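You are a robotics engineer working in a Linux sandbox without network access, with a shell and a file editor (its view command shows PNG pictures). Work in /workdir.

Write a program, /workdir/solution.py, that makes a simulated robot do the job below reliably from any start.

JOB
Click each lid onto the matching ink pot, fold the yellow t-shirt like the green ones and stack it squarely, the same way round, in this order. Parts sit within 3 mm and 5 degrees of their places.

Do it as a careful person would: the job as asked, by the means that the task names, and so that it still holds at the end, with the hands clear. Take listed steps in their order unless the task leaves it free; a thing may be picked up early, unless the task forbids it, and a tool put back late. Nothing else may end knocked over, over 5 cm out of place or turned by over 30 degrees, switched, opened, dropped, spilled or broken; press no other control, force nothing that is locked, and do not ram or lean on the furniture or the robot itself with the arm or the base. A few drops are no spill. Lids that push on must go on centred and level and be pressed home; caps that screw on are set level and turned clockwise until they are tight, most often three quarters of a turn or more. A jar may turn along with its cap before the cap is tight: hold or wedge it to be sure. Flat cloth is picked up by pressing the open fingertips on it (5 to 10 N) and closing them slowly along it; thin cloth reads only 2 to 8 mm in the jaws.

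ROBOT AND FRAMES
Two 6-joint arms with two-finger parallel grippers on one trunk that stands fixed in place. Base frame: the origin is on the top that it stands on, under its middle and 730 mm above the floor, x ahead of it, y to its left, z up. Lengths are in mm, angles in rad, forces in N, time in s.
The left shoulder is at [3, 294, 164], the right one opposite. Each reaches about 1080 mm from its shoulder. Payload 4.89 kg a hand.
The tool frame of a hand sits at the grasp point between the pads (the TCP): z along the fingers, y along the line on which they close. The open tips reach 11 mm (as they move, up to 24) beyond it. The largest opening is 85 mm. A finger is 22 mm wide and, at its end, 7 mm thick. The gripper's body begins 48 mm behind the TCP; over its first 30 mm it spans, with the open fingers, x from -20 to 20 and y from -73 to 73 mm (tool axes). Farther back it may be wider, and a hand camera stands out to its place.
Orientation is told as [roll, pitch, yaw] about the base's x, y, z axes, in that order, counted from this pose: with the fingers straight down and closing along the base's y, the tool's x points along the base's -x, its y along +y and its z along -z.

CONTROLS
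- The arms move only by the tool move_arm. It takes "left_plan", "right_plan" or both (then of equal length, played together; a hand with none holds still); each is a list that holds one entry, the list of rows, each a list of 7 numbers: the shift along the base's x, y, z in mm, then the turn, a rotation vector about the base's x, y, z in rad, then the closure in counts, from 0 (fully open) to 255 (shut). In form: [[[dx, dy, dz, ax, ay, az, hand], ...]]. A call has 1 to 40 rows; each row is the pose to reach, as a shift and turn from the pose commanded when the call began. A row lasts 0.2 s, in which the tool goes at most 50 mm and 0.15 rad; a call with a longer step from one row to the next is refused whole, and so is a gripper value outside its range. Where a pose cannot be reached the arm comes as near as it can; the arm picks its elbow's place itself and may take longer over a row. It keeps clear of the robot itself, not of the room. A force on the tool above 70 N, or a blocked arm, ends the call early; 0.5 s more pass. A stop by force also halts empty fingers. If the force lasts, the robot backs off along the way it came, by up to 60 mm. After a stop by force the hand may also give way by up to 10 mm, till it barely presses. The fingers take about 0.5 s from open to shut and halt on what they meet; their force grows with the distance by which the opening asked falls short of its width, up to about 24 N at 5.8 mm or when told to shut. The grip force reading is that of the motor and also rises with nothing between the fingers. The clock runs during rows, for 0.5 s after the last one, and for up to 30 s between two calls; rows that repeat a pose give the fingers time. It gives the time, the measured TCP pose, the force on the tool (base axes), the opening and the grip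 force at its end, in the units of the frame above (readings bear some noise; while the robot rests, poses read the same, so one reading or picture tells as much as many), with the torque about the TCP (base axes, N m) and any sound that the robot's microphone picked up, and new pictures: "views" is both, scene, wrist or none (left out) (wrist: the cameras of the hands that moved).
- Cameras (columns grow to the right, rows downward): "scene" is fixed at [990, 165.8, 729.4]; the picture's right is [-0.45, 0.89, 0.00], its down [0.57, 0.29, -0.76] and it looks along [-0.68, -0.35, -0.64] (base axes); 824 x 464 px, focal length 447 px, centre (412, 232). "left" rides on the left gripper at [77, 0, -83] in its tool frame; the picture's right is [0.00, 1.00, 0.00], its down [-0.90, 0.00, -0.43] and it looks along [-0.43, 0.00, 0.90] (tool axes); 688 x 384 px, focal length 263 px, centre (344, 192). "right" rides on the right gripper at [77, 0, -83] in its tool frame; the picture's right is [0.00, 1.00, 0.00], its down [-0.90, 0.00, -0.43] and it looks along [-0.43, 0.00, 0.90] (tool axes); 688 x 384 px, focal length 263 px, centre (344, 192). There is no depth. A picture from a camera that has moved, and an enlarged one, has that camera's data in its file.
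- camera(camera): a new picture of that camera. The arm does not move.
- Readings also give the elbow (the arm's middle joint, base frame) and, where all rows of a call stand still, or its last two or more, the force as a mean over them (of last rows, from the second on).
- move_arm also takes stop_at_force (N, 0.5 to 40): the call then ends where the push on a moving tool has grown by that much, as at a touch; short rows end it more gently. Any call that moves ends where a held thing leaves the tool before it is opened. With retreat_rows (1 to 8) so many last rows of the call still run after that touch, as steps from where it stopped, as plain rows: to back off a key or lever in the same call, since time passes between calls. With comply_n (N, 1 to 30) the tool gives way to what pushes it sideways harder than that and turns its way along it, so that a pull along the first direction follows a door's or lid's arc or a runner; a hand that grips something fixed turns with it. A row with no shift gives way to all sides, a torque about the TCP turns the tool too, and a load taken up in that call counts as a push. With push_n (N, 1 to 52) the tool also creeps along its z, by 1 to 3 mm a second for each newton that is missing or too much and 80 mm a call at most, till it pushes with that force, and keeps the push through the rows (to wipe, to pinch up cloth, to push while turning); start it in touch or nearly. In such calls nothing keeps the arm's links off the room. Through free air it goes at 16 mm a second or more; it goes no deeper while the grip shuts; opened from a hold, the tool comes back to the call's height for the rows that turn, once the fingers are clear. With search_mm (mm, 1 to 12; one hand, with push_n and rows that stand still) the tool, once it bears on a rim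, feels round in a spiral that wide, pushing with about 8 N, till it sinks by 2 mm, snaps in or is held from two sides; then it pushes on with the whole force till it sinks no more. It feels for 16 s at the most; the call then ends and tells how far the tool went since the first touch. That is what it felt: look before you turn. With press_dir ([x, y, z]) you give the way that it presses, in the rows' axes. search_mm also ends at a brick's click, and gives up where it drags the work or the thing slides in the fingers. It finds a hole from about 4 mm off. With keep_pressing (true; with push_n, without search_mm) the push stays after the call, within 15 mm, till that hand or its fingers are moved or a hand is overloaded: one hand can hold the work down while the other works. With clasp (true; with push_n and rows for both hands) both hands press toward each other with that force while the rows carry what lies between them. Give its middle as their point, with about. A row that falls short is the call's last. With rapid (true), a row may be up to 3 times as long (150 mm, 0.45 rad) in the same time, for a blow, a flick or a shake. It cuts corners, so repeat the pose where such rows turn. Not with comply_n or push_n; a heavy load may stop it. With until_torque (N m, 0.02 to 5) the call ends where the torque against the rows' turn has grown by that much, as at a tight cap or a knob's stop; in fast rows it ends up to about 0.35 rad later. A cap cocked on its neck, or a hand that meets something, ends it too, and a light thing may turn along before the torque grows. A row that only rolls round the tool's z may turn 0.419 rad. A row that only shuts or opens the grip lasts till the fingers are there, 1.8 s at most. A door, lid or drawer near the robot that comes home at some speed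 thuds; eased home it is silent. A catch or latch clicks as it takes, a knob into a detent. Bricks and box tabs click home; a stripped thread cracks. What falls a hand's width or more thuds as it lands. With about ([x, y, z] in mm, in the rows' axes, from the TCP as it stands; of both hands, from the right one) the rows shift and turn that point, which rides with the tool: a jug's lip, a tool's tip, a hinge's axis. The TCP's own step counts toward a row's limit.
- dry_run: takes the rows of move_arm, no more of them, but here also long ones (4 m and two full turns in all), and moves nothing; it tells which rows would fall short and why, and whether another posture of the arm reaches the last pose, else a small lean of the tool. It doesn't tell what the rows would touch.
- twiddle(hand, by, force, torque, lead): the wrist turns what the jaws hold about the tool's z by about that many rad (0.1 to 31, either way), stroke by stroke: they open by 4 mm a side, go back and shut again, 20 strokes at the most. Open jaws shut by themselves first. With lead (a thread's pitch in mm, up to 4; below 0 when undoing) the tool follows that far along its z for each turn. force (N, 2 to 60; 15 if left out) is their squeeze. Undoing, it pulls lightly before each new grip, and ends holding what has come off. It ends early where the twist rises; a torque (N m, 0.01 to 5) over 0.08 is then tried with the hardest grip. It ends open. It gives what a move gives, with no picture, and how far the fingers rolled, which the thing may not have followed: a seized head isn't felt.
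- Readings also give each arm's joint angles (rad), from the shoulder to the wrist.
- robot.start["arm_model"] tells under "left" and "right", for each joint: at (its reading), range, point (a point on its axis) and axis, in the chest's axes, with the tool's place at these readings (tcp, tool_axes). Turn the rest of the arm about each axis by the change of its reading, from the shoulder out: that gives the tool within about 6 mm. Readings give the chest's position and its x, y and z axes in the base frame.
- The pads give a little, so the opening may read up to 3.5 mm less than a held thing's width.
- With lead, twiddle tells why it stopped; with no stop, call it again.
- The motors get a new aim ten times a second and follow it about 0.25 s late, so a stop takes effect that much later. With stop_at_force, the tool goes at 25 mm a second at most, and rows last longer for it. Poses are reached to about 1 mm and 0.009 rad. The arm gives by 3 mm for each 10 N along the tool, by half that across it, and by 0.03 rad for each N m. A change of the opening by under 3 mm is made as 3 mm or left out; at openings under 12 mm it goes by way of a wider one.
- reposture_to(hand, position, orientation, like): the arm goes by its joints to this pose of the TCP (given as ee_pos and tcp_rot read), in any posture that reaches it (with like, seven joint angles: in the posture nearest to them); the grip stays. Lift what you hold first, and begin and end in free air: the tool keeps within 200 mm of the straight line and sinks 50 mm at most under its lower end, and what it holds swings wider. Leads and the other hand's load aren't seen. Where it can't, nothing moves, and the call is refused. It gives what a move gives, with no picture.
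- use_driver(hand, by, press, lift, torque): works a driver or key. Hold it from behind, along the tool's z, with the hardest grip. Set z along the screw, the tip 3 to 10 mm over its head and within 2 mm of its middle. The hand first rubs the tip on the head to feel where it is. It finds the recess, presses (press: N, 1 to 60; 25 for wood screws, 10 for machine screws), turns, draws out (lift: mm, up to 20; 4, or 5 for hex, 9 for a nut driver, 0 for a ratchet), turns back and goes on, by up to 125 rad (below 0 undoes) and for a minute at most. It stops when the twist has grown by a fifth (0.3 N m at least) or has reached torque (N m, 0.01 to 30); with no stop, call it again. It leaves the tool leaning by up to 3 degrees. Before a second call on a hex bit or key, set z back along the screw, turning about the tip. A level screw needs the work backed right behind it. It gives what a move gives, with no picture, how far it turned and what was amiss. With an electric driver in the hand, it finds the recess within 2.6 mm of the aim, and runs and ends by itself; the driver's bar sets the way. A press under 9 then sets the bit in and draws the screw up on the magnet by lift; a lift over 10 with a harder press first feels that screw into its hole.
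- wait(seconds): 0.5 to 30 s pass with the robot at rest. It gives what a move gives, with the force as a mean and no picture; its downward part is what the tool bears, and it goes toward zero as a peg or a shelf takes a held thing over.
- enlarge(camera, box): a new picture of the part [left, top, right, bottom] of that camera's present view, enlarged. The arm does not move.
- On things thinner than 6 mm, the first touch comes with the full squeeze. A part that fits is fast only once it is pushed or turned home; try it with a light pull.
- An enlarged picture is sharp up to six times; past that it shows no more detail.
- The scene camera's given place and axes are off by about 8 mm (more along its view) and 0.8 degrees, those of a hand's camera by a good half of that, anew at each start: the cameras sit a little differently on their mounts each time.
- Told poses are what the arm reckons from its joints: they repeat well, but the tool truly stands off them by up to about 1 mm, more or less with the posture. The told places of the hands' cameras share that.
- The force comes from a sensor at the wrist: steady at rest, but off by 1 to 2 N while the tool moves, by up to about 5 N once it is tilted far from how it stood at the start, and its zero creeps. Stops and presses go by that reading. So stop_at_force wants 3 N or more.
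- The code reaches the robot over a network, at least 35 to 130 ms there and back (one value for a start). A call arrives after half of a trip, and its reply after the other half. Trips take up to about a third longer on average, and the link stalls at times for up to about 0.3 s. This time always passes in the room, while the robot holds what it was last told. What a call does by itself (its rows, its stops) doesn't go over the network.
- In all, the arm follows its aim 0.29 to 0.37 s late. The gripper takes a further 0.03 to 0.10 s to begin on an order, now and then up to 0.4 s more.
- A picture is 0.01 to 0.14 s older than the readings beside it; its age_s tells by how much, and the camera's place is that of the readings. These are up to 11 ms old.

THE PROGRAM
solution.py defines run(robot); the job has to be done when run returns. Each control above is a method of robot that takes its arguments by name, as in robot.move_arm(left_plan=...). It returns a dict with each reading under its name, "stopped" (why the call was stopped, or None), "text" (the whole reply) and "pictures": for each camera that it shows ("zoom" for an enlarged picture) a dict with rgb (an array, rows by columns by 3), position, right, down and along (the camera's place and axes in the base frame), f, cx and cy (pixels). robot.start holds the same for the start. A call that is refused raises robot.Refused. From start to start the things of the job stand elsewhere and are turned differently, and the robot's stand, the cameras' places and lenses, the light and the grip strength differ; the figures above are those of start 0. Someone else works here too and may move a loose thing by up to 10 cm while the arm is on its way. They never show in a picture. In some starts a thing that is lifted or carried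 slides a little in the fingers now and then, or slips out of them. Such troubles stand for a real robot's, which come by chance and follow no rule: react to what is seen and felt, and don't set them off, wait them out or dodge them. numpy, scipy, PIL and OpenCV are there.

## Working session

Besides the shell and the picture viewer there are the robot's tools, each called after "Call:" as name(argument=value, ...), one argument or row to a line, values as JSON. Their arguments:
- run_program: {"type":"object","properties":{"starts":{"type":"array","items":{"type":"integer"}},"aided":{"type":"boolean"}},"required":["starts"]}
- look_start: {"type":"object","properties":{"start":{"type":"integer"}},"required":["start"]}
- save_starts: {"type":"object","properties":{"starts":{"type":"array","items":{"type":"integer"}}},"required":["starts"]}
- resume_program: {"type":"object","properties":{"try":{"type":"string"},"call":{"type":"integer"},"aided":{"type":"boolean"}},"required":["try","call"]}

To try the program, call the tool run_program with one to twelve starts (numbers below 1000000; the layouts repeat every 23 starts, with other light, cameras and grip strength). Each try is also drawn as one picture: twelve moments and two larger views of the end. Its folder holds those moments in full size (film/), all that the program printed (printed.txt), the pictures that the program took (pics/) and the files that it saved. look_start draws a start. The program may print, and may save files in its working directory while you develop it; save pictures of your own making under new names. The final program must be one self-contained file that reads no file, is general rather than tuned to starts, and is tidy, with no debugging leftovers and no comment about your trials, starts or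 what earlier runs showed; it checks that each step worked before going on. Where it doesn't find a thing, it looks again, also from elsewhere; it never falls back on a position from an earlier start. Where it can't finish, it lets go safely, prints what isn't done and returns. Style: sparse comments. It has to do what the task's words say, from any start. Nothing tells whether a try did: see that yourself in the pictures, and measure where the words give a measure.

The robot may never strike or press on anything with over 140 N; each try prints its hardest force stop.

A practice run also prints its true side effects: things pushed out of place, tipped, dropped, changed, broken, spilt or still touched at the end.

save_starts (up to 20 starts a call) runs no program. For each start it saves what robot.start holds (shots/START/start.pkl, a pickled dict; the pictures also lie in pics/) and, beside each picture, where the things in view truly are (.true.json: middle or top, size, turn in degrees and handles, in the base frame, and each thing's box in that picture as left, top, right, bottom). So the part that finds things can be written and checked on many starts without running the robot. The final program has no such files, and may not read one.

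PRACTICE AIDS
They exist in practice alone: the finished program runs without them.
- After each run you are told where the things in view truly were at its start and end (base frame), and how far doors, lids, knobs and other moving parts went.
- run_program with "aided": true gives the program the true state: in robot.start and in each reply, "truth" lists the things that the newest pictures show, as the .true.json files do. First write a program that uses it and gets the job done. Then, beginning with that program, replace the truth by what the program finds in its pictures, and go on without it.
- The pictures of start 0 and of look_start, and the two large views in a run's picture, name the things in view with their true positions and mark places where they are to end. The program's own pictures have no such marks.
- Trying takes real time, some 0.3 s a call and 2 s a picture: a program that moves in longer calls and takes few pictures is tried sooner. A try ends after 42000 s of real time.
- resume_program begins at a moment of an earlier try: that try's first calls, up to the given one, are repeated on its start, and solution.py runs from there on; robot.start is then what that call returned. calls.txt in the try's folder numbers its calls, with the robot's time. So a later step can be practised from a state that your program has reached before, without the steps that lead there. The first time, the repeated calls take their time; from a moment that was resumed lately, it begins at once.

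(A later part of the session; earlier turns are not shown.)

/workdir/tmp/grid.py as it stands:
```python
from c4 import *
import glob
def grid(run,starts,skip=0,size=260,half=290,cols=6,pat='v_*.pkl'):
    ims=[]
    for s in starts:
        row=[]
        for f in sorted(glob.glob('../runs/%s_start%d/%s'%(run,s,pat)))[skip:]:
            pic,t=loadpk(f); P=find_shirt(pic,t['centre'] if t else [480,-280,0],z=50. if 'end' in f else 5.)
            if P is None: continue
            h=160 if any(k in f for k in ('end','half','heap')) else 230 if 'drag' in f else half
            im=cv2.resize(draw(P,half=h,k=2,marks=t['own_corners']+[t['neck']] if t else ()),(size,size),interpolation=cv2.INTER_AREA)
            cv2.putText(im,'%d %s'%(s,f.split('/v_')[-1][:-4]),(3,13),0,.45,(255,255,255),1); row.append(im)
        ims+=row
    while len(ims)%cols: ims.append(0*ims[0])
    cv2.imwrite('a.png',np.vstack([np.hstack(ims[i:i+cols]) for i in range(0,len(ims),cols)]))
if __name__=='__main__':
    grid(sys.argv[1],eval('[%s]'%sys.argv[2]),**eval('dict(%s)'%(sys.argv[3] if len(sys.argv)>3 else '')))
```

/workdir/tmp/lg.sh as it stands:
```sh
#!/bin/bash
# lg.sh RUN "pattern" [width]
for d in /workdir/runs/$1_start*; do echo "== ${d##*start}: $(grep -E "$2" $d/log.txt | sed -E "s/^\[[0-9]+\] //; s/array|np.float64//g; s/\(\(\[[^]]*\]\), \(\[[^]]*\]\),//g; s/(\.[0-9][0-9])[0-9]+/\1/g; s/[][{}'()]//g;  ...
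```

Call:
run_program(
  starts=[2,4,25,9,36,12,13,8,0,3,15,1],
  aided=true,
)

```text
start 2: the program ran to its end; ended at 350 s after 137 calls; force stops 0; side effects: none; picture: runs/033_start2/film.png
truly, at the start (base frame, mm): ink pot strip middle [571.0, 111.0, 21.0], turned 107.0 degrees; green pot lid middle [486.0, 173.0, 11.0], turned 107.0 degrees; blue pot lid middle [697.0, 220.0, 11.0], turned -17.0 degrees; red pot lid middle [426.0, 154.0, 11.0], turned 107.0 degrees; purple pot lid middle [607.0, 210.0, 11.0], turned 107.0 degrees; black pot lid middle [547.0, 191.0, 11.0], turned 107.0 degrees; yellow t-shirt middle [323.0, -590.0, 33.0], its own corners (two of the hem, then the upper outer ends) [[276.0, -573.0, 1.0], [342.0, -577.0, 1.0], [409.0, -574.0, 1.0], [258.0, -628.0, 1.0]], the middle of its top edge [367.0, -587.0, 39.0], 18% lying open; inking mat middle [559.0, 151.0, 3.0], turned 107.0 degrees; folded green t-shirt middle [611.0, -579.0, 31.0], turned 93.0 degrees; folded green t-shirt middle [612.0, -584.0, 10.0], turned 90.0 degrees
truly, at the end (base frame, mm): ink pot strip middle [571.0, 111.0, 21.0], turned 107.0 degrees; green pot lid middle [486.0, 173.0, 11.0], turned 107.0 degrees; blue pot lid middle [697.0, 220.0, 11.0], turned -17.0 degrees; red pot lid middle [426.0, 154.0, 11.0], turned 107.0 degrees; purple pot lid middle [607.0, 210.0, 11.0], turned 107.0 degrees; black pot lid middle [547.0, 191.0, 11.0], turned 107.0 degrees; yellow t-shirt middle [624.0, -578.0, 58.0], its own corners (two of the hem, then the upper outer ends) [[522.0, -610.0, 59.0], [529.0, -521.0, 63.0], [625.0, -588.0, 56.0], [597.0, -558.0, 54.0]], the middle of its top edge [538.0, -567.0, 52.0], 26% lying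 open; folded green t-shirt middle [599.0, -570.0, 31.0], turned 90.0 degrees; folded green t-shirt middle [599.0, -572.0, 10.0], turned 89.0 degrees

start 4: the program ran to its end; ended at 374 s after 137 calls; force stops 0; side effects: none; picture: runs/033_start4/film.png
truly, at the start (base frame, mm): ink pot strip middle [607.0, 89.0, 21.0], turned 90.0 degrees; green pot lid middle [546.0, 150.0, 11.0], turned 177.0 degrees; blue pot lid middle [763.0, 192.0, 10.0], turned -157.0 degrees; red pot lid middle [488.0, 190.0, 11.0], turned 165.0 degrees; purple pot lid middle [662.0, 162.0, 11.0], turned -152.0 degrees; black pot lid middle [606.0, 173.0, 11.0], turned 90.0 degrees; yellow t-shirt middle [362.0, -603.0, 33.0], its own corners (two of the hem, then the upper outer ends) [[317.0, -581.0, 1.0], [382.0, -592.0, 1.0], [449.0, -597.0, 1.0], [293.0, -633.0, 1.0]], the middle of its top edge [406.0, -605.0, 39.0], 18% lying open; inking mat middle [607.0, 131.0, 3.0], turned 90.0 degrees; folded green t-shirt middle [671.0, -627.0, 31.0], turned 94.0 degrees; folded green t-shirt middle [670.0, -633.0, 10.0], turned 91.0 degrees
truly, at the end (base frame, mm): ink pot strip middle [607.0, 89.0, 21.0], turned 90.0 degrees; green pot lid middle [546.0, 150.0, 11.0], turned 177.0 degrees; blue pot lid middle [763.0, 192.0, 10.0], turned -157.0 degrees; red pot lid middle [488.0, 190.0, 11.0], turned 165.0 degrees; purple pot lid middle [662.0, 162.0, 11.0], turned -152.0 degrees; black pot lid middle [606.0, 173.0, 11.0], turned 90.0 degrees; yellow t-shirt middle [727.0, -624.0, 49.0], its own corners (two of the hem, then the upper outer ends) [[590.0, -680.0, 85.0], [604.0, -560.0, 71.0], [788.0, -559.0, 1.0], [741.0, -583.0, 54.0]], the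 middle of its top edge [690.0, -680.0, 68.0], 32% lying open; folded green t-shirt middle [665.0, -613.0, 31.0], turned 92.0 degrees; folded green t-shirt middle [663.0, -615.0, 10.0], turned 90.0 degrees

start 25: the program ran to its end; ended at 288 s after 124 calls; force stops 0; side effects: none; picture: runs/033_start25/film.png
truly, at the start (base frame, mm): ink pot strip middle [571.0, 111.0, 21.0], turned 107.0 degrees; green pot lid middle [486.0, 173.0, 11.0], turned 107.0 degrees; blue pot lid middle [697.0, 220.0, 11.0], turned -17.0 degrees; red pot lid middle [426.0, 154.0, 11.0], turned 107.0 degrees; purple pot lid middle [607.0, 210.0, 11.0], turned 107.0 degrees; black pot lid middle [547.0, 191.0, 11.0], turned 107.0 degrees; yellow t-shirt middle [323.0, -590.0, 33.0], its own corners (two of the hem, then the upper outer ends) [[276.0, -573.0, 1.0], [342.0, -577.0, 1.0], [409.0, -574.0, 1.0], [258.0, -628.0, 1.0]], the middle of its top edge [367.0, -587.0, 39.0], 18% lying open; inking mat middle [559.0, 151.0, 3.0], turned 107.0 degrees; folded green t-shirt middle [611.0, -579.0, 31.0], turned 93.0 degrees; folded green t-shirt middle [612.0, -584.0, 10.0], turned 90.0 degrees
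truly, at the end (base frame, mm): ink pot strip middle [571.0, 111.0, 21.0], turned 107.0 degrees; green pot lid middle [486.0, 173.0, 11.0], turned 107.0 degrees; blue pot lid middle [697.0, 220.0, 11.0], turned -17.0 degrees; red pot lid middle [426.0, 154.0, 11.0], turned 107.0 degrees; purple pot lid middle [607.0, 210.0, 11.0], turned 107.0 degrees; black pot lid middle [547.0, 191.0, 11.0], turned 107.0 degrees; yellow t-shirt middle [675.0, -554.0, 53.0], its own corners (two of the hem, then the upper outer ends) [[520.0, -631.0, 68.0], [527.0, -491.0, 58.0], [713.0, -557.0, 69.0], [683.0, -573.0, 62.0]], the middle of its top edge [682.0, -489.0, 76.0], 31% lying open; folded green t-shirt middle [607.0, -567.0, 31.0], turned 91.0 degrees; folded green t-shirt middle [606.0, -568.0, 10.0], turned 89.0 degrees

start 9: the program ran to its end; ended at 322 s after 119 calls; force stops 0; side effects: none; picture: runs/033_start9/film.png
truly, at the start (base frame, mm): ink pot strip middle [683.0, 73.0, 21.0], turned -82.0 degrees; green pot lid middle [756.0, 159.0, 11.0], turned 53.0 degrees; blue pot lid middle [761.0, 234.0, 9.0], turned 130.0 degrees; red pot lid middle [498.0, 161.0, 11.0], turned -51.0 degrees; purple pot lid middle [670.0, 220.0, 11.0], turned -82.0 degrees; black pot lid middle [623.0, 185.0, 11.0], turned 94.0 degrees; yellow t-shirt middle [355.0, -662.0, 33.0], its own corners (two of the hem, then the upper outer ends) [[306.0, -651.0, 1.0], [371.0, -647.0, 1.0], [437.0, -636.0, 1.0], [295.0, -707.0, 1.0]], the middle of its top edge [397.0, -654.0, 39.0], 18% lying open; inking mat middle [626.0, 143.0, 3.0], turned 94.0 degrees
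truly, at the end (base frame, mm): ink pot strip middle [683.0, 73.0, 21.0], turned -82.0 degrees; green pot lid middle [756.0, 159.0, 11.0], turned 53.0 degrees; blue pot lid middle [761.0, 234.0, 9.0], turned 130.0 degrees; red pot lid middle [498.0, 161.0, 11.0], turned -51.0 degrees; purple pot lid middle [670.0, 220.0, 11.0], turned -82.0 degrees; black pot lid middle [623.0, 185.0, 11.0], turned 94.0 degrees; yellow t-shirt middle [725.0, -557.0, 57.0], its own corners (two of the hem, then the upper outer ends) [[600.0, -642.0, 58.0], [602.0, -508.0, 65.0], [675.0, -563.0, 74.0], [716.0, -574.0, 54.0]], the middle of its top edge [739.0, -473.0, 55.0], 30% lying open; folded green t-shirt middle [674.0, -582.0, 31.0], turned 93.0 degrees; folded green t-shirt middle [670.0, -585.0, 10.0], turned 91.0 degrees

start 36: the program ran to its end; ended at 318 s after 118 calls; force stops 0; side effects: none; picture: runs/033_start36/film.png
truly, at the start (base frame, mm): ink pot strip middle [527.0, 63.0, 21.0], turned 80.0 degrees; green pot lid middle [478.0, 179.0, 11.0], turned 126.0 degrees; blue pot lid middle [725.0, 151.0, 9.0], turned 110.0 degrees; red pot lid middle [410.0, 188.0, 11.0], turned -160.0 degrees; purple pot lid middle [644.0, 187.0, 11.0], turned -167.0 degrees; black pot lid middle [570.0, 181.0, 11.0], turned -73.0 degrees; yellow t-shirt middle [301.0, -618.0, 33.0], its own corners (two of the hem, then the upper outer ends) [[252.0, -607.0, 1.0], [317.0, -603.0, 1.0], [383.0, -591.0, 1.0], [241.0, -663.0, 1.0]], the middle of its top edge [343.0, -610.0, 40.0], 18% lying open; folded green t-shirt middle [610.0, -588.0, 31.0], turned 94.0 degrees; inking mat middle [560.0, 142.0, 3.0], turned 90.0 degrees; folded green t-shirt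 middle [609.0, -594.0, 10.0], turned 92.0 degrees
truly, at the end (base frame, mm): ink pot strip middle [527.0, 64.0, 21.0], turned 81.0 degrees; green pot lid middle [478.0, 179.0, 11.0], turned 126.0 degrees; blue pot lid middle [724.0, 151.0, 9.0], turned 110.0 degrees; red pot lid middle [410.0, 188.0, 11.0], turned -160.0 degrees; purple pot lid middle [644.0, 187.0, 11.0], turned -167.0 degrees; black pot lid middle [570.0, 181.0, 11.0], turned -73.0 degrees; yellow t-shirt middle [635.0, -566.0, 56.0], its own corners (two of the hem, then the upper outer ends) [[552.0, -620.0, 64.0], [518.0, -531.0, 54.0], [621.0, -553.0, 55.0], [615.0, -521.0, 51.0]], the middle of its top edge [545.0, -581.0, 63.0], 25% lying open; folded green t-shirt middle [602.0, -575.0, 31.0], turned 96.0 degrees; folded green t-shirt middle [600.0, -580.0, 10.0], turned 94.0 degrees

start 12: the program ran to its end; ended at 269 s after 89 calls; force stops 0; side effects: none; picture: runs/033_start12/film.png
truly, at the start (base frame, mm): ink pot strip middle [515.0, 108.0, 21.0], turned 90.0 degrees; green pot lid middle [450.0, 218.0, 11.0], turned -4.0 degrees; blue pot lid middle [671.0, 235.0, 8.0], turned 46.0 degrees; red pot lid middle [354.0, 183.0, 10.0], turned 52.0 degrees; purple pot lid middle [578.0, 192.0, 11.0], turned 90.0 degrees; black pot lid middle [508.0, 172.0, 11.0], turned -178.0 degrees; yellow t-shirt middle [248.0, -655.0, 33.0], its own corners (two of the hem, then the upper outer ends) [[202.0, -638.0, 1.0], [267.0, -643.0, 1.0], [334.0, -640.0, 1.0], [183.0, -691.0, 1.0]], the middle of its top edge [292.0, -653.0, 39.0], 18% lying open; inking mat middle [515.0, 150.0, 3.0], turned 90.0 degrees; folded green t-shirt middle [569.0, -590.0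, 31.0], turned 93.0 degrees; folded green t-shirt middle [569.0, -594.0, 10.0], turned 91.0 degrees
truly, at the end (base frame, mm): ink pot strip middle [515.0, 108.0, 21.0], turned 90.0 degrees; green pot lid middle [450.0, 218.0, 11.0], turned -4.0 degrees; blue pot lid middle [671.0, 235.0, 8.0], turned 46.0 degrees; red pot lid middle [354.0, 183.0, 10.0], turned 52.0 degrees; purple pot lid middle [578.0, 192.0, 11.0], turned 90.0 degrees; black pot lid middle [508.0, 172.0, 11.0], turned -178.0 degrees; yellow t-shirt middle [499.0, -282.0, 11.0], its own corners (two of the hem, then the upper outer ends) [[274.0, -331.0, 11.0], [449.0, -464.0, 6.0], [467.0, -142.0, 5.0], [475.0, -349.0, 34.0]], the middle of its top edge [634.0, -148.0, 35.0], 45% lying open; inking mat middle [515.0, 150.0, 3.0], turned 90.0 degrees

start 13: the program ran to its end; ended at 321 s after 125 calls; force stops 0; side effects: none; picture: runs/033_start13/film.png
truly, at the start (base frame, mm): ink pot strip middle [527.0, 63.0, 21.0], turned 80.0 degrees; green pot lid middle [478.0, 179.0, 11.0], turned 126.0 degrees; blue pot lid middle [725.0, 151.0, 9.0], turned 110.0 degrees; red pot lid middle [410.0, 188.0, 11.0], turned -160.0 degrees; purple pot lid middle [644.0, 187.0, 11.0], turned -167.0 degrees; black pot lid middle [570.0, 181.0, 11.0], turned -73.0 degrees; yellow t-shirt middle [301.0, -618.0, 33.0], its own corners (two of the hem, then the upper outer ends) [[252.0, -607.0, 1.0], [317.0, -603.0, 1.0], [383.0, -591.0, 1.0], [241.0, -663.0, 1.0]], the middle of its top edge [343.0, -610.0, 40.0], 18% lying open; folded green t-shirt middle [610.0, -588.0, 31.0], turned 94.0 degrees; inking mat middle [560.0, 142.0, 3.0], turned 90.0 degrees;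 folded green t-shirt middle [609.0, -594.0, 10.0], turned 92.0 degrees
truly, at the end (base frame, mm): ink pot strip middle [527.0, 63.0, 21.0], turned 80.0 degrees; green pot lid middle [478.0, 179.0, 11.0], turned 126.0 degrees; blue pot lid middle [725.0, 151.0, 9.0], turned 110.0 degrees; red pot lid middle [410.0, 188.0, 11.0], turned -160.0 degrees; purple pot lid middle [644.0, 187.0, 11.0], turned -167.0 degrees; black pot lid middle [570.0, 181.0, 11.0], turned -73.0 degrees; yellow t-shirt middle [668.0, -498.0, 38.0], its own corners (two of the hem, then the upper outer ends) [[571.0, -673.0, 61.0], [549.0, -538.0, 70.0], [678.0, -403.0, 33.0], [775.0, -439.0, 1.0]], the middle of its top edge [706.0, -354.0, 2.0], 36% lying open; folded green t-shirt middle [611.0, -582.0, 31.0], turned 95.0 degrees; folded green t-shirt middle [608.0, -586.0, 10.0], turned 93.0 degrees

start 8: the program ran to its end; ended at 210 s after 80 calls; force stops 0; side effects: none; picture: runs/033_start8/film.png
truly, at the start (base frame, mm): ink pot strip middle [618.0, 74.0, 21.0], turned 94.0 degrees; green pot lid middle [551.0, 194.0, 10.0], turned -86.0 degrees; blue pot lid middle [731.0, 201.0, 11.0], turned 19.0 degrees; red pot lid middle [499.0, 133.0, 11.0], turned 46.0 degrees; purple pot lid middle [685.0, 139.0, 11.0], turned -173.0 degrees; black pot lid middle [612.0, 158.0, 11.0], turned 94.0 degrees; yellow t-shirt middle [408.0, -661.0, 33.0], its own corners (two of the hem, then the upper outer ends) [[362.0, -642.0, 1.0], [427.0, -649.0, 1.0], [494.0, -649.0, 1.0], [341.0, -695.0, 1.0]], the middle of its top edge [452.0, -661.0, 39.0], 19% lying open; folded green t-shirt middle [663.0, -575.0, 31.0], turned 92.0 degrees; folded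 green t-shirt middle [664.0, -580.0, 10.0], turned 90.0 degrees; inking mat middle [615.0, 116.0, 3.0], turned 94.0 degrees
truly, at the end (base frame, mm): ink pot strip middle [618.0, 74.0, 21.0], turned 94.0 degrees; green pot lid middle [551.0, 194.0, 10.0], turned -86.0 degrees; blue pot lid middle [731.0, 201.0, 11.0], turned 19.0 degrees; red pot lid middle [499.0, 133.0, 11.0], turned 46.0 degrees; purple pot lid middle [685.0, 139.0, 11.0], turned -173.0 degrees; black pot lid middle [612.0, 158.0, 11.0], turned 94.0 degrees; yellow t-shirt middle [430.0, -175.0, 4.0], its own corners (two of the hem, then the upper outer ends) [[212.0, -302.0, 8.0], [218.0, -29.0, 5.0], [536.0, 10.0, 1.0], [524.0, -405.0, 15.0]], the middle of its top edge [622.0, -171.0, 3.0], 91% lying open; fern tea towel middle [90.0, -640.0, 22.0], its own corners [[159.0, -547.0, 7.0], [17.0, -656.0, 5.0], [33.0, -635.0, 69.0], [200.0, -673.0, 1.0]], 22% lying open

start 0: the program ran to its end; ended at 215 s after 70 calls; force stops 0; side effects: none; picture: runs/033_start0/film.png
truly, at the start (base frame, mm): ink pot strip middle [421.0, 100.0, 21.0], turned 91.0 degrees; green pot lid middle [356.0, 183.0, 11.0], turned 91.0 degrees; blue pot lid middle [542.0, 163.0, 11.0], turned 146.0 degrees; red pot lid middle [255.0, 172.0, 9.0], turned 127.0 degrees; purple pot lid middle [482.0, 186.0, 11.0], turned 91.0 degrees; black pot lid middle [419.0, 184.0, 11.0], turned 91.0 degrees; yellow t-shirt middle [176.0, -604.0, 33.0], its own corners (two of the hem, then the upper outer ends) [[132.0, -580.0, 1.0], [196.0, -594.0, 1.0], [263.0, -602.0, 1.0], [106.0, -630.0, 1.0]], the middle of its top edge [219.0, -609.0, 40.0], 18% lying open; folded green t-shirt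 middle [463.0, -613.0, 31.0], turned 87.0 degrees; folded green t-shirt middle [464.0, -613.0, 10.0], turned 84.0 degrees; inking mat middle [420.0, 142.0, 3.0], turned 91.0 degrees
truly, at the end (base frame, mm): ink pot strip middle [421.0, 100.0, 21.0], turned 91.0 degrees; green pot lid middle [356.0, 183.0, 11.0], turned 91.0 degrees; blue pot lid middle [542.0, 163.0, 11.0], turned 146.0 degrees; red pot lid middle [255.0, 172.0, 9.0], turned 127.0 degrees; purple pot lid middle [482.0, 186.0, 11.0], turned 91.0 degrees; black pot lid middle [419.0, 184.0, 11.0], turned 91.0 degrees; yellow t-shirt middle [399.0, -166.0, 4.0], its own corners (two of the hem, then the upper outer ends) [[139.0, -258.0, 5.0], [239.0, 34.0, 2.0], [559.0, 25.0, 10.0], [444.0, -409.0, 13.0]], the middle of its top edge [584.0, -211.0, 2.0], 93% lying open; folded green t-shirt middle [463.0, -613.0, 31.0], turned 87.0 degrees; folded green t-shirt middle [464.0, -613.0, 10.0], turned 84.0 degrees; inking mat middle [420.0, 142.0, 3.0], turned 91.0 degrees

start 3: the program ran to its end; ended at 314 s after 110 calls; force stops 0; side effects: none; picture: runs/033_start3/film.png
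truly, at the start (base frame, mm): ink pot strip middle [255.0, 85.0, 21.0], turned -92.0 degrees; green pot lid middle [324.0, 193.0, 11.0], turned -7.0 degrees; blue pot lid middle [394.0, 186.0, 11.0], turned -46.0 degrees; red pot lid middle [262.0, 172.0, 11.0], turned -152.0 degrees; purple pot lid middle [448.0, 97.0, 11.0], turned 8.0 degrees; black pot lid middle [528.0, 94.0, 11.0], turned 163.0 degrees; yellow t-shirt middle [169.0, -639.0, 33.0], its own corners (two of the hem, then the upper outer ends) [[120.0, -630.0, 1.0], [185.0, -624.0, 1.0], [251.0, -610.0, 1.0], [110.0, -686.0, 1.0]], the middle of its top edge [211.0, -630.0, 39.0], 18% lying open; folded green t-shirt middle [481.0, -642.0, 31.0], turned 92.0 degrees; folded green t-shirt middle [482.0, -646.0, 10.0], turned 89.0 degrees; inking mat middle [412.0, 135.0, 3.0], turned 89.0 degrees
truly, at the end (base frame, mm): ink pot strip middle [255.0, 85.0, 21.0], turned -92.0 degrees; green pot lid middle [324.0, 193.0, 11.0], turned -7.0 degrees; blue pot lid middle [394.0, 186.0, 11.0], turned -46.0 degrees; red pot lid middle [262.0, 172.0, 11.0], turned -152.0 degrees; purple pot lid middle [448.0, 97.0, 11.0], turned 8.0 degrees; black pot lid middle [528.0, 94.0, 11.0], turned 163.0 degrees; yellow t-shirt middle [533.0, -598.0, 57.0], its own corners (two of the hem, then the upper outer ends) [[420.0, -739.0, 63.0], [406.0, -586.0, 67.0], [547.0, -642.0, 73.0], [608.0, -640.0, 68.0]], the middle of its top edge [511.0, -536.0, 83.0], 31% lying open; folded green t-shirt middle [488.0, -626.0, 31.0], turned 96.0 degrees; folded green t-shirt middle [487.0, -631.0, 10.0], turned 94.0 degrees

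start 15: the program ran to its end; ended at 270 s after 93 calls; force stops 0; side effects: none; picture: runs/033_start15/film.png
truly, at the start (base frame, mm): ink pot strip middle [112.0, 166.0, 21.0], turned 147.0 degrees; green pot lid middle [27.0, 272.0, 11.0], turned 141.0 degrees; blue pot lid middle [205.0, 402.0, 11.0], turned 142.0 degrees; red pot lid middle [-32.0, 202.0, 9.0], turned 62.0 degrees; purple pot lid middle [212.0, 312.0, 11.0], turned 51.0 degrees; black pot lid middle [96.0, 303.0, 11.0], turned 131.0 degrees; yellow t-shirt middle [479.0, -420.0, 33.0], its own corners (two of the hem, then the upper outer ends) [[442.0, -453.0, 1.0], [477.0, -398.0, 1.0], [507.0, -338.0, 1.0], [480.0, -495.0, 1.0]], the middle of its top edge [498.0, -381.0, 39.0], 18% lying open; folded green t-shirt middle [684.0, -250.0, 31.0], turned 136.0 degrees; folded green t-shirt middle [687.0, -251.0, 10.0], turned 133.0 degrees
truly, at the end (base frame, mm): ink pot strip middle [112.0, 166.0, 21.0], turned 147.0 degrees; green pot lid middle [27.0, 272.0, 11.0], turned 141.0 degrees; blue pot lid middle [205.0, 402.0, 11.0], turned 142.0 degrees; red pot lid middle [-32.0, 202.0, 9.0], turned 62.0 degrees; purple pot lid middle [212.0, 312.0, 11.0], turned 51.0 degrees; black pot lid middle [96.0, 303.0, 11.0], turned 131.0 degrees; yellow t-shirt middle [695.0, -190.0, 57.0], its own corners (two of the hem, then the upper outer ends) [[715.0, -349.0, 60.0], [579.0, -258.0, 52.0], [677.0, -181.0, 85.0], [659.0, -209.0, 55.0]], the middle of its top edge [611.0, -181.0, 66.0], 27% lying open; folded green t-shirt middle [684.0, -250.0, 31.0], turned 136.0 degrees

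start 1: the program ran to its end; ended at 348 s after 123 calls; force stops 0; side effects: none; picture: runs/033_start1/film.png
truly, at the start (base frame, mm): ink pot strip middle [530.0, 91.0, 21.0], turned 93.0 degrees; green pot lid middle [462.0, 211.0, 10.0], turned -52.0 degrees; blue pot lid middle [652.0, 180.0, 11.0], turned 93.0 degrees; red pot lid middle [373.0, 165.0, 11.0], turned -83.0 degrees; purple pot lid middle [589.0, 178.0, 11.0], turned 93.0 degrees; black pot lid middle [531.0, 165.0, 11.0], turned 26.0 degrees; yellow t-shirt middle [280.0, -581.0, 33.0], its own corners (two of the hem, then the upper outer ends) [[230.0, -579.0, 1.0], [294.0, -563.0, 1.0], [357.0, -540.0, 1.0], [229.0, -636.0, 1.0]], the middle of its top edge [321.0, -566.0, 40.0], 19% lying open; inking mat middle [528.0, 133.0, 3.0], turned 93.0 degrees; folded green t-shirt middle [564.0, -623.0, 31.0], turned 83.0 degrees; folded green t-shirt middle [566.0, -620.0, 10.0], turned 81.0 degrees
truly, at the end (base frame, mm): ink pot strip middle [530.0, 91.0, 21.0], turned 93.0 degrees; green pot lid middle [462.0, 211.0, 10.0], turned -52.0 degrees; blue pot lid middle [652.0, 180.0, 11.0], turned 93.0 degrees; red pot lid middle [373.0, 165.0, 11.0], turned -83.0 degrees; purple pot lid middle [589.0, 178.0, 11.0], turned 93.0 degrees; black pot lid middle [531.0, 165.0, 11.0], turned 26.0 degrees; yellow t-shirt middle [617.0, -606.0, 60.0], its own corners (two of the hem, then the upper outer ends) [[532.0, -672.0, 63.0], [496.0, -567.0, 74.0], [642.0, -577.0, 94.0], [605.0, -627.0, 83.0]], the middle of its top edge [584.0, -539.0, 58.0], 28% lying open; folded green t-shirt middle [562.0, -617.0, 31.0], turned 83.0 degrees; folded green t-shirt middle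 [559.0, -612.0, 10.0], turned 82.0 degrees
```

```bash
cd /workdir/tmp; ./lg.sh 033 "body|draw|forward|strip|bundle|Unfin|Error" 330; python grid.py 033 2,25,9,36,13,4 "skip=2,cols=9,size=210"
```

```text
== 0: body 0.43 999 0.0 198 26276.0 -104. -358.7 128;body 0.68 999 0.0 42 42088.0 -55.7 -335. 156;draw 171.42 211.9 249.7;body 0.99 102 0.0 461 123804.0 591.4 -242.2 -15;draw 218.66 403.1 407.5;body 1.0 89 0.0 466 127140.0 480. -217.5 -16;draw 193.80 402.4 410.6;forward 139.06;body 1.0 78 0.0 455 127812.0 597.9 -246.1 -16;draw 171.64 
== 1: body 0.43 999 0.0 200 26244.0 -81.6 -494.1 156;body 0.69 999 0.0 66 42064.0 9.4 -355.4 164;draw 202.75 200.7 228.1;body 0.99 16 0.0 471 140908.0 682.7 -206.8 -11;strip 438.16 194.76 1: 432.62, -1: 423.49;bundle 223.77 194.65;bundle 227.53 181.08;bundle 301.74 177.55;
== 12: body 0.43 999 0.0 105 26912.0 -46.3 -851.4 -132;body 0.63 999 0.0 36 41708.0 -38.8 -461.4 172;draw 225.35 177.1 198.1;body 0.96 176 0.0 456 83436.0 688. -242.1 -13;body 0.8 999 3424.0 362 117444.0 133. -111.3 148;body 0.72 999 0.0 370 83704.0 194.9 -60.7 152;body 0.78 999 0.0 137 64420.0 143.2 -132.8 144; body = S.spread; raise 
== 13: body 0.43 999 0.0 200 27060.0 -33.5 -453.5 144;body 0.67 999 0.0 41 41060.0 8.9 -407.9 168;draw 247.0 193.7 211.7;body 0.99 35 0.0 442 133416.0 693.8 -207.8 6;strip 414.94 194.82 1: 433.07, -1: 400.13;bundle 211.38 192.63;bundle 352.28 158.40;bundle 323.91 182.24;
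== 15: body 0.42 999 0.0 89 25144.0 512.7 -777.1 -117;body 0.69 999 0.0 66 41056.0 140.8 -348.9 143;draw 234.63 172.6 207.9;body 0.98 28 0.0 467 135308.0 491.8 75.6 5;strip 428.29 192.13 1: 435.89, -1: 414.06;bundle 229.36 198.02;bundle 210.43 197.23;bundle 209.89 199.08;
== 2: body 0.43 999 0.0 199 27156.0 11.9 -385.3 136;body 0.67 999 0.0 37 40868.0 39.2 -384.4 168;draw 198.0 215.7 251.7;body 0.99 63 0.0 442 127452.0 728.1 -225.5 -1;draw 140.88 412.1 399.8;body 1.0 29 0.0 454 138116.0 613.9 -189.2 4;forward 114.69;body 1.0 18 0.0 446 140260.0 715.9 -179.2 4;strip 434.82 193.48 1: 429.60, -1: 427.42;b
== 25: body 0.43 999 0.0 102 27356.0 33.2 -788.9 -132;body 0.65 999 0.0 31 42012.0 41.3 -380.7 168;draw 220.39 186. 188.3;body 0.99 15 0.0 460 136236.0 745. -172.8 2;strip 444.14 194.09 1: 440.74, -1: 432.86;bundle 217.99 192.00;bundle 272.56 189.24;bundle 271.65 189.80;
== 3: body 0.43 999 0.0 93 26332.0 -92.6 -883.8 -124;body 0.65 999 0.0 68 41556.0 -83.9 -404.1 164;draw 205.41 176. 217.1;body 0.99 30 0.0 469 134232.0 587.2 -215.8 -6;strip 424.85 188.52 1: 414.93, -1: 415.72;bundle 203.64 196.34;bundle 258.32 177.17;bundle 259.73 179.60;
== 36: body 0.43 999 0.0 106 28004.0 40.4 -861.9 -124;body 0.67 999 0.0 47 41848.0 12. -433.2 172;draw 223.78 188.6 212.2;body 0.98 15 0.0 455 139396.0 731.1 -202.5 4;strip 429.76 191.00 1: 434.56, -1: 421.00;bundle 229.65 186.19;bundle 201.32 191.45;bundle 201.19 190.73;
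== 4: body 0.43 999 0.0 105 27344.0 61. -789.8 -136;body 0.61 999 0.0 306 39356.0 56.4 -412.6 172;draw 221.0 189.7 187.7;body 0.98 73 0.0 445 121084.0 802.3 -210.1 -1;draw 161.47 409.9 395.9;body 0.99 38 0.0 456 131684.0 640.8 -203.7 0;draw 91.63 423. 405.;forward 91.63;body 1.0 7 0.0 448 140828.0 673.4 -170.2 3;strip 442.11 201.60 1:
== 8: body 0.42 999 0.0 92 25900.0 103.8 -843.5 -136;body 0.58 999 0.0 299 38528.0 65.8 -537.4 -172;draw 227.0 162.8 168.8;body 0.89 179 0.0 444 78920.0 784.9 -204.6 0;body 0.91 29 3808.0 381 124196.0 330.8 -406.5 -151;body 0.98 28 0.0 398 127972.0 705.2 -231.2 -8;body 0.97 42 0.0 438 128908.0 732.9 -220.3 -5;draw 99.40 424. 399.9; bo
== 9: body 0.42 999 0.0 192 24564.0 20. -512.5 144;body 0.6 999 0.0 306 36120.0 18.6 -520.3 -176;draw 223.0 165.7 179.7;body 0.92 48 0.0 446 128856.0 759. -196.6 4;strip 414.72 197.89 1: 417.29, -1: 396.48;bundle 198.05 192.02;bundle 227.17 190.66;bundle 221.23 185.51;
```

View /workdir/tmp/a.png

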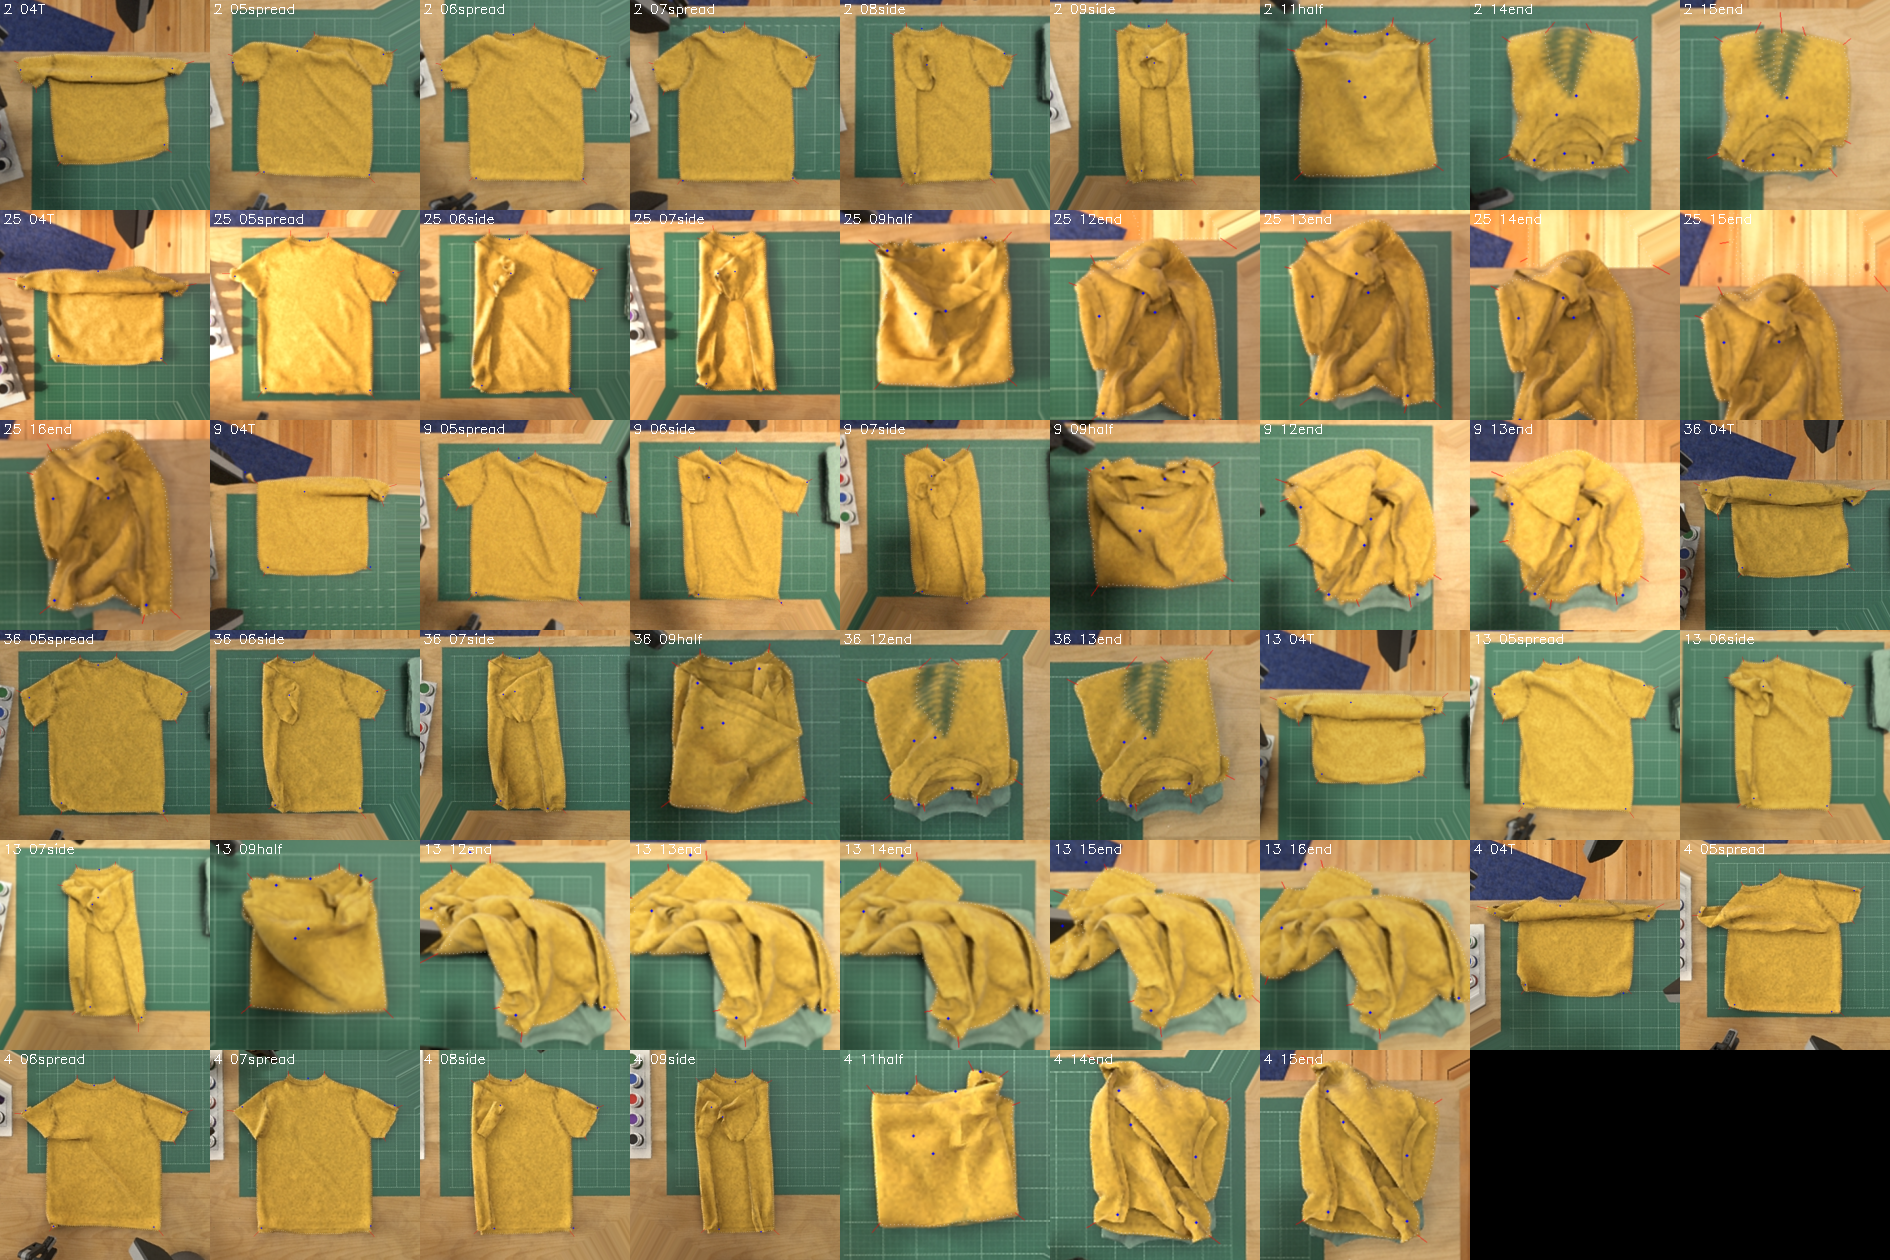

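```bash
cd /workdir/tmp; python grid.py 033 1,3,15,0,12,8 "skip=2,cols=10,size=180"; cat > pk.py <<'E'
import cv2,glob,sys,numpy as np
run,starts,pats=sys.argv[1],sys.argv[2].split(','),sys.argv[3].split(',')
size=int(sys.argv[4]) if len(sys.argv)>4 else 240
cols=int(sys.argv[5]) if len(sys.argv)>5 else 2*len(pats)
ims=[]
for s in starts:
  for pat in pats:
    for f in sorted(glob.glob('../runs/%s_start%s/z_*%s.png'%(run,s,pat)))[-1:] or [None]:
        if f is None: ims.append(np.zeros((size,size,3),np.uint8)); continue
        im=cv2.imread(f); h,w=im.shape[:2]; im=cv2.resize(im[:,(w-h)//2:(w+h)//2],(size,size),interpolation=cv2.INTER_AREA)
        cv2.putText(im,s+' '+pat,(3,13),0,.45,(255,255,255),1); ims.append(im)
while len(ims)%cols: ims.append(0*ims[0])
cv2.imwrite('b.png',np.vstack([np.hstack(ims[i:i+cols]) for i in range(0,len(ims),cols)]))
E
python pk.py 033 2,36,25,9,4,1,3,15 halfway,bite,carry,end 230
```

```text
(no output)
```

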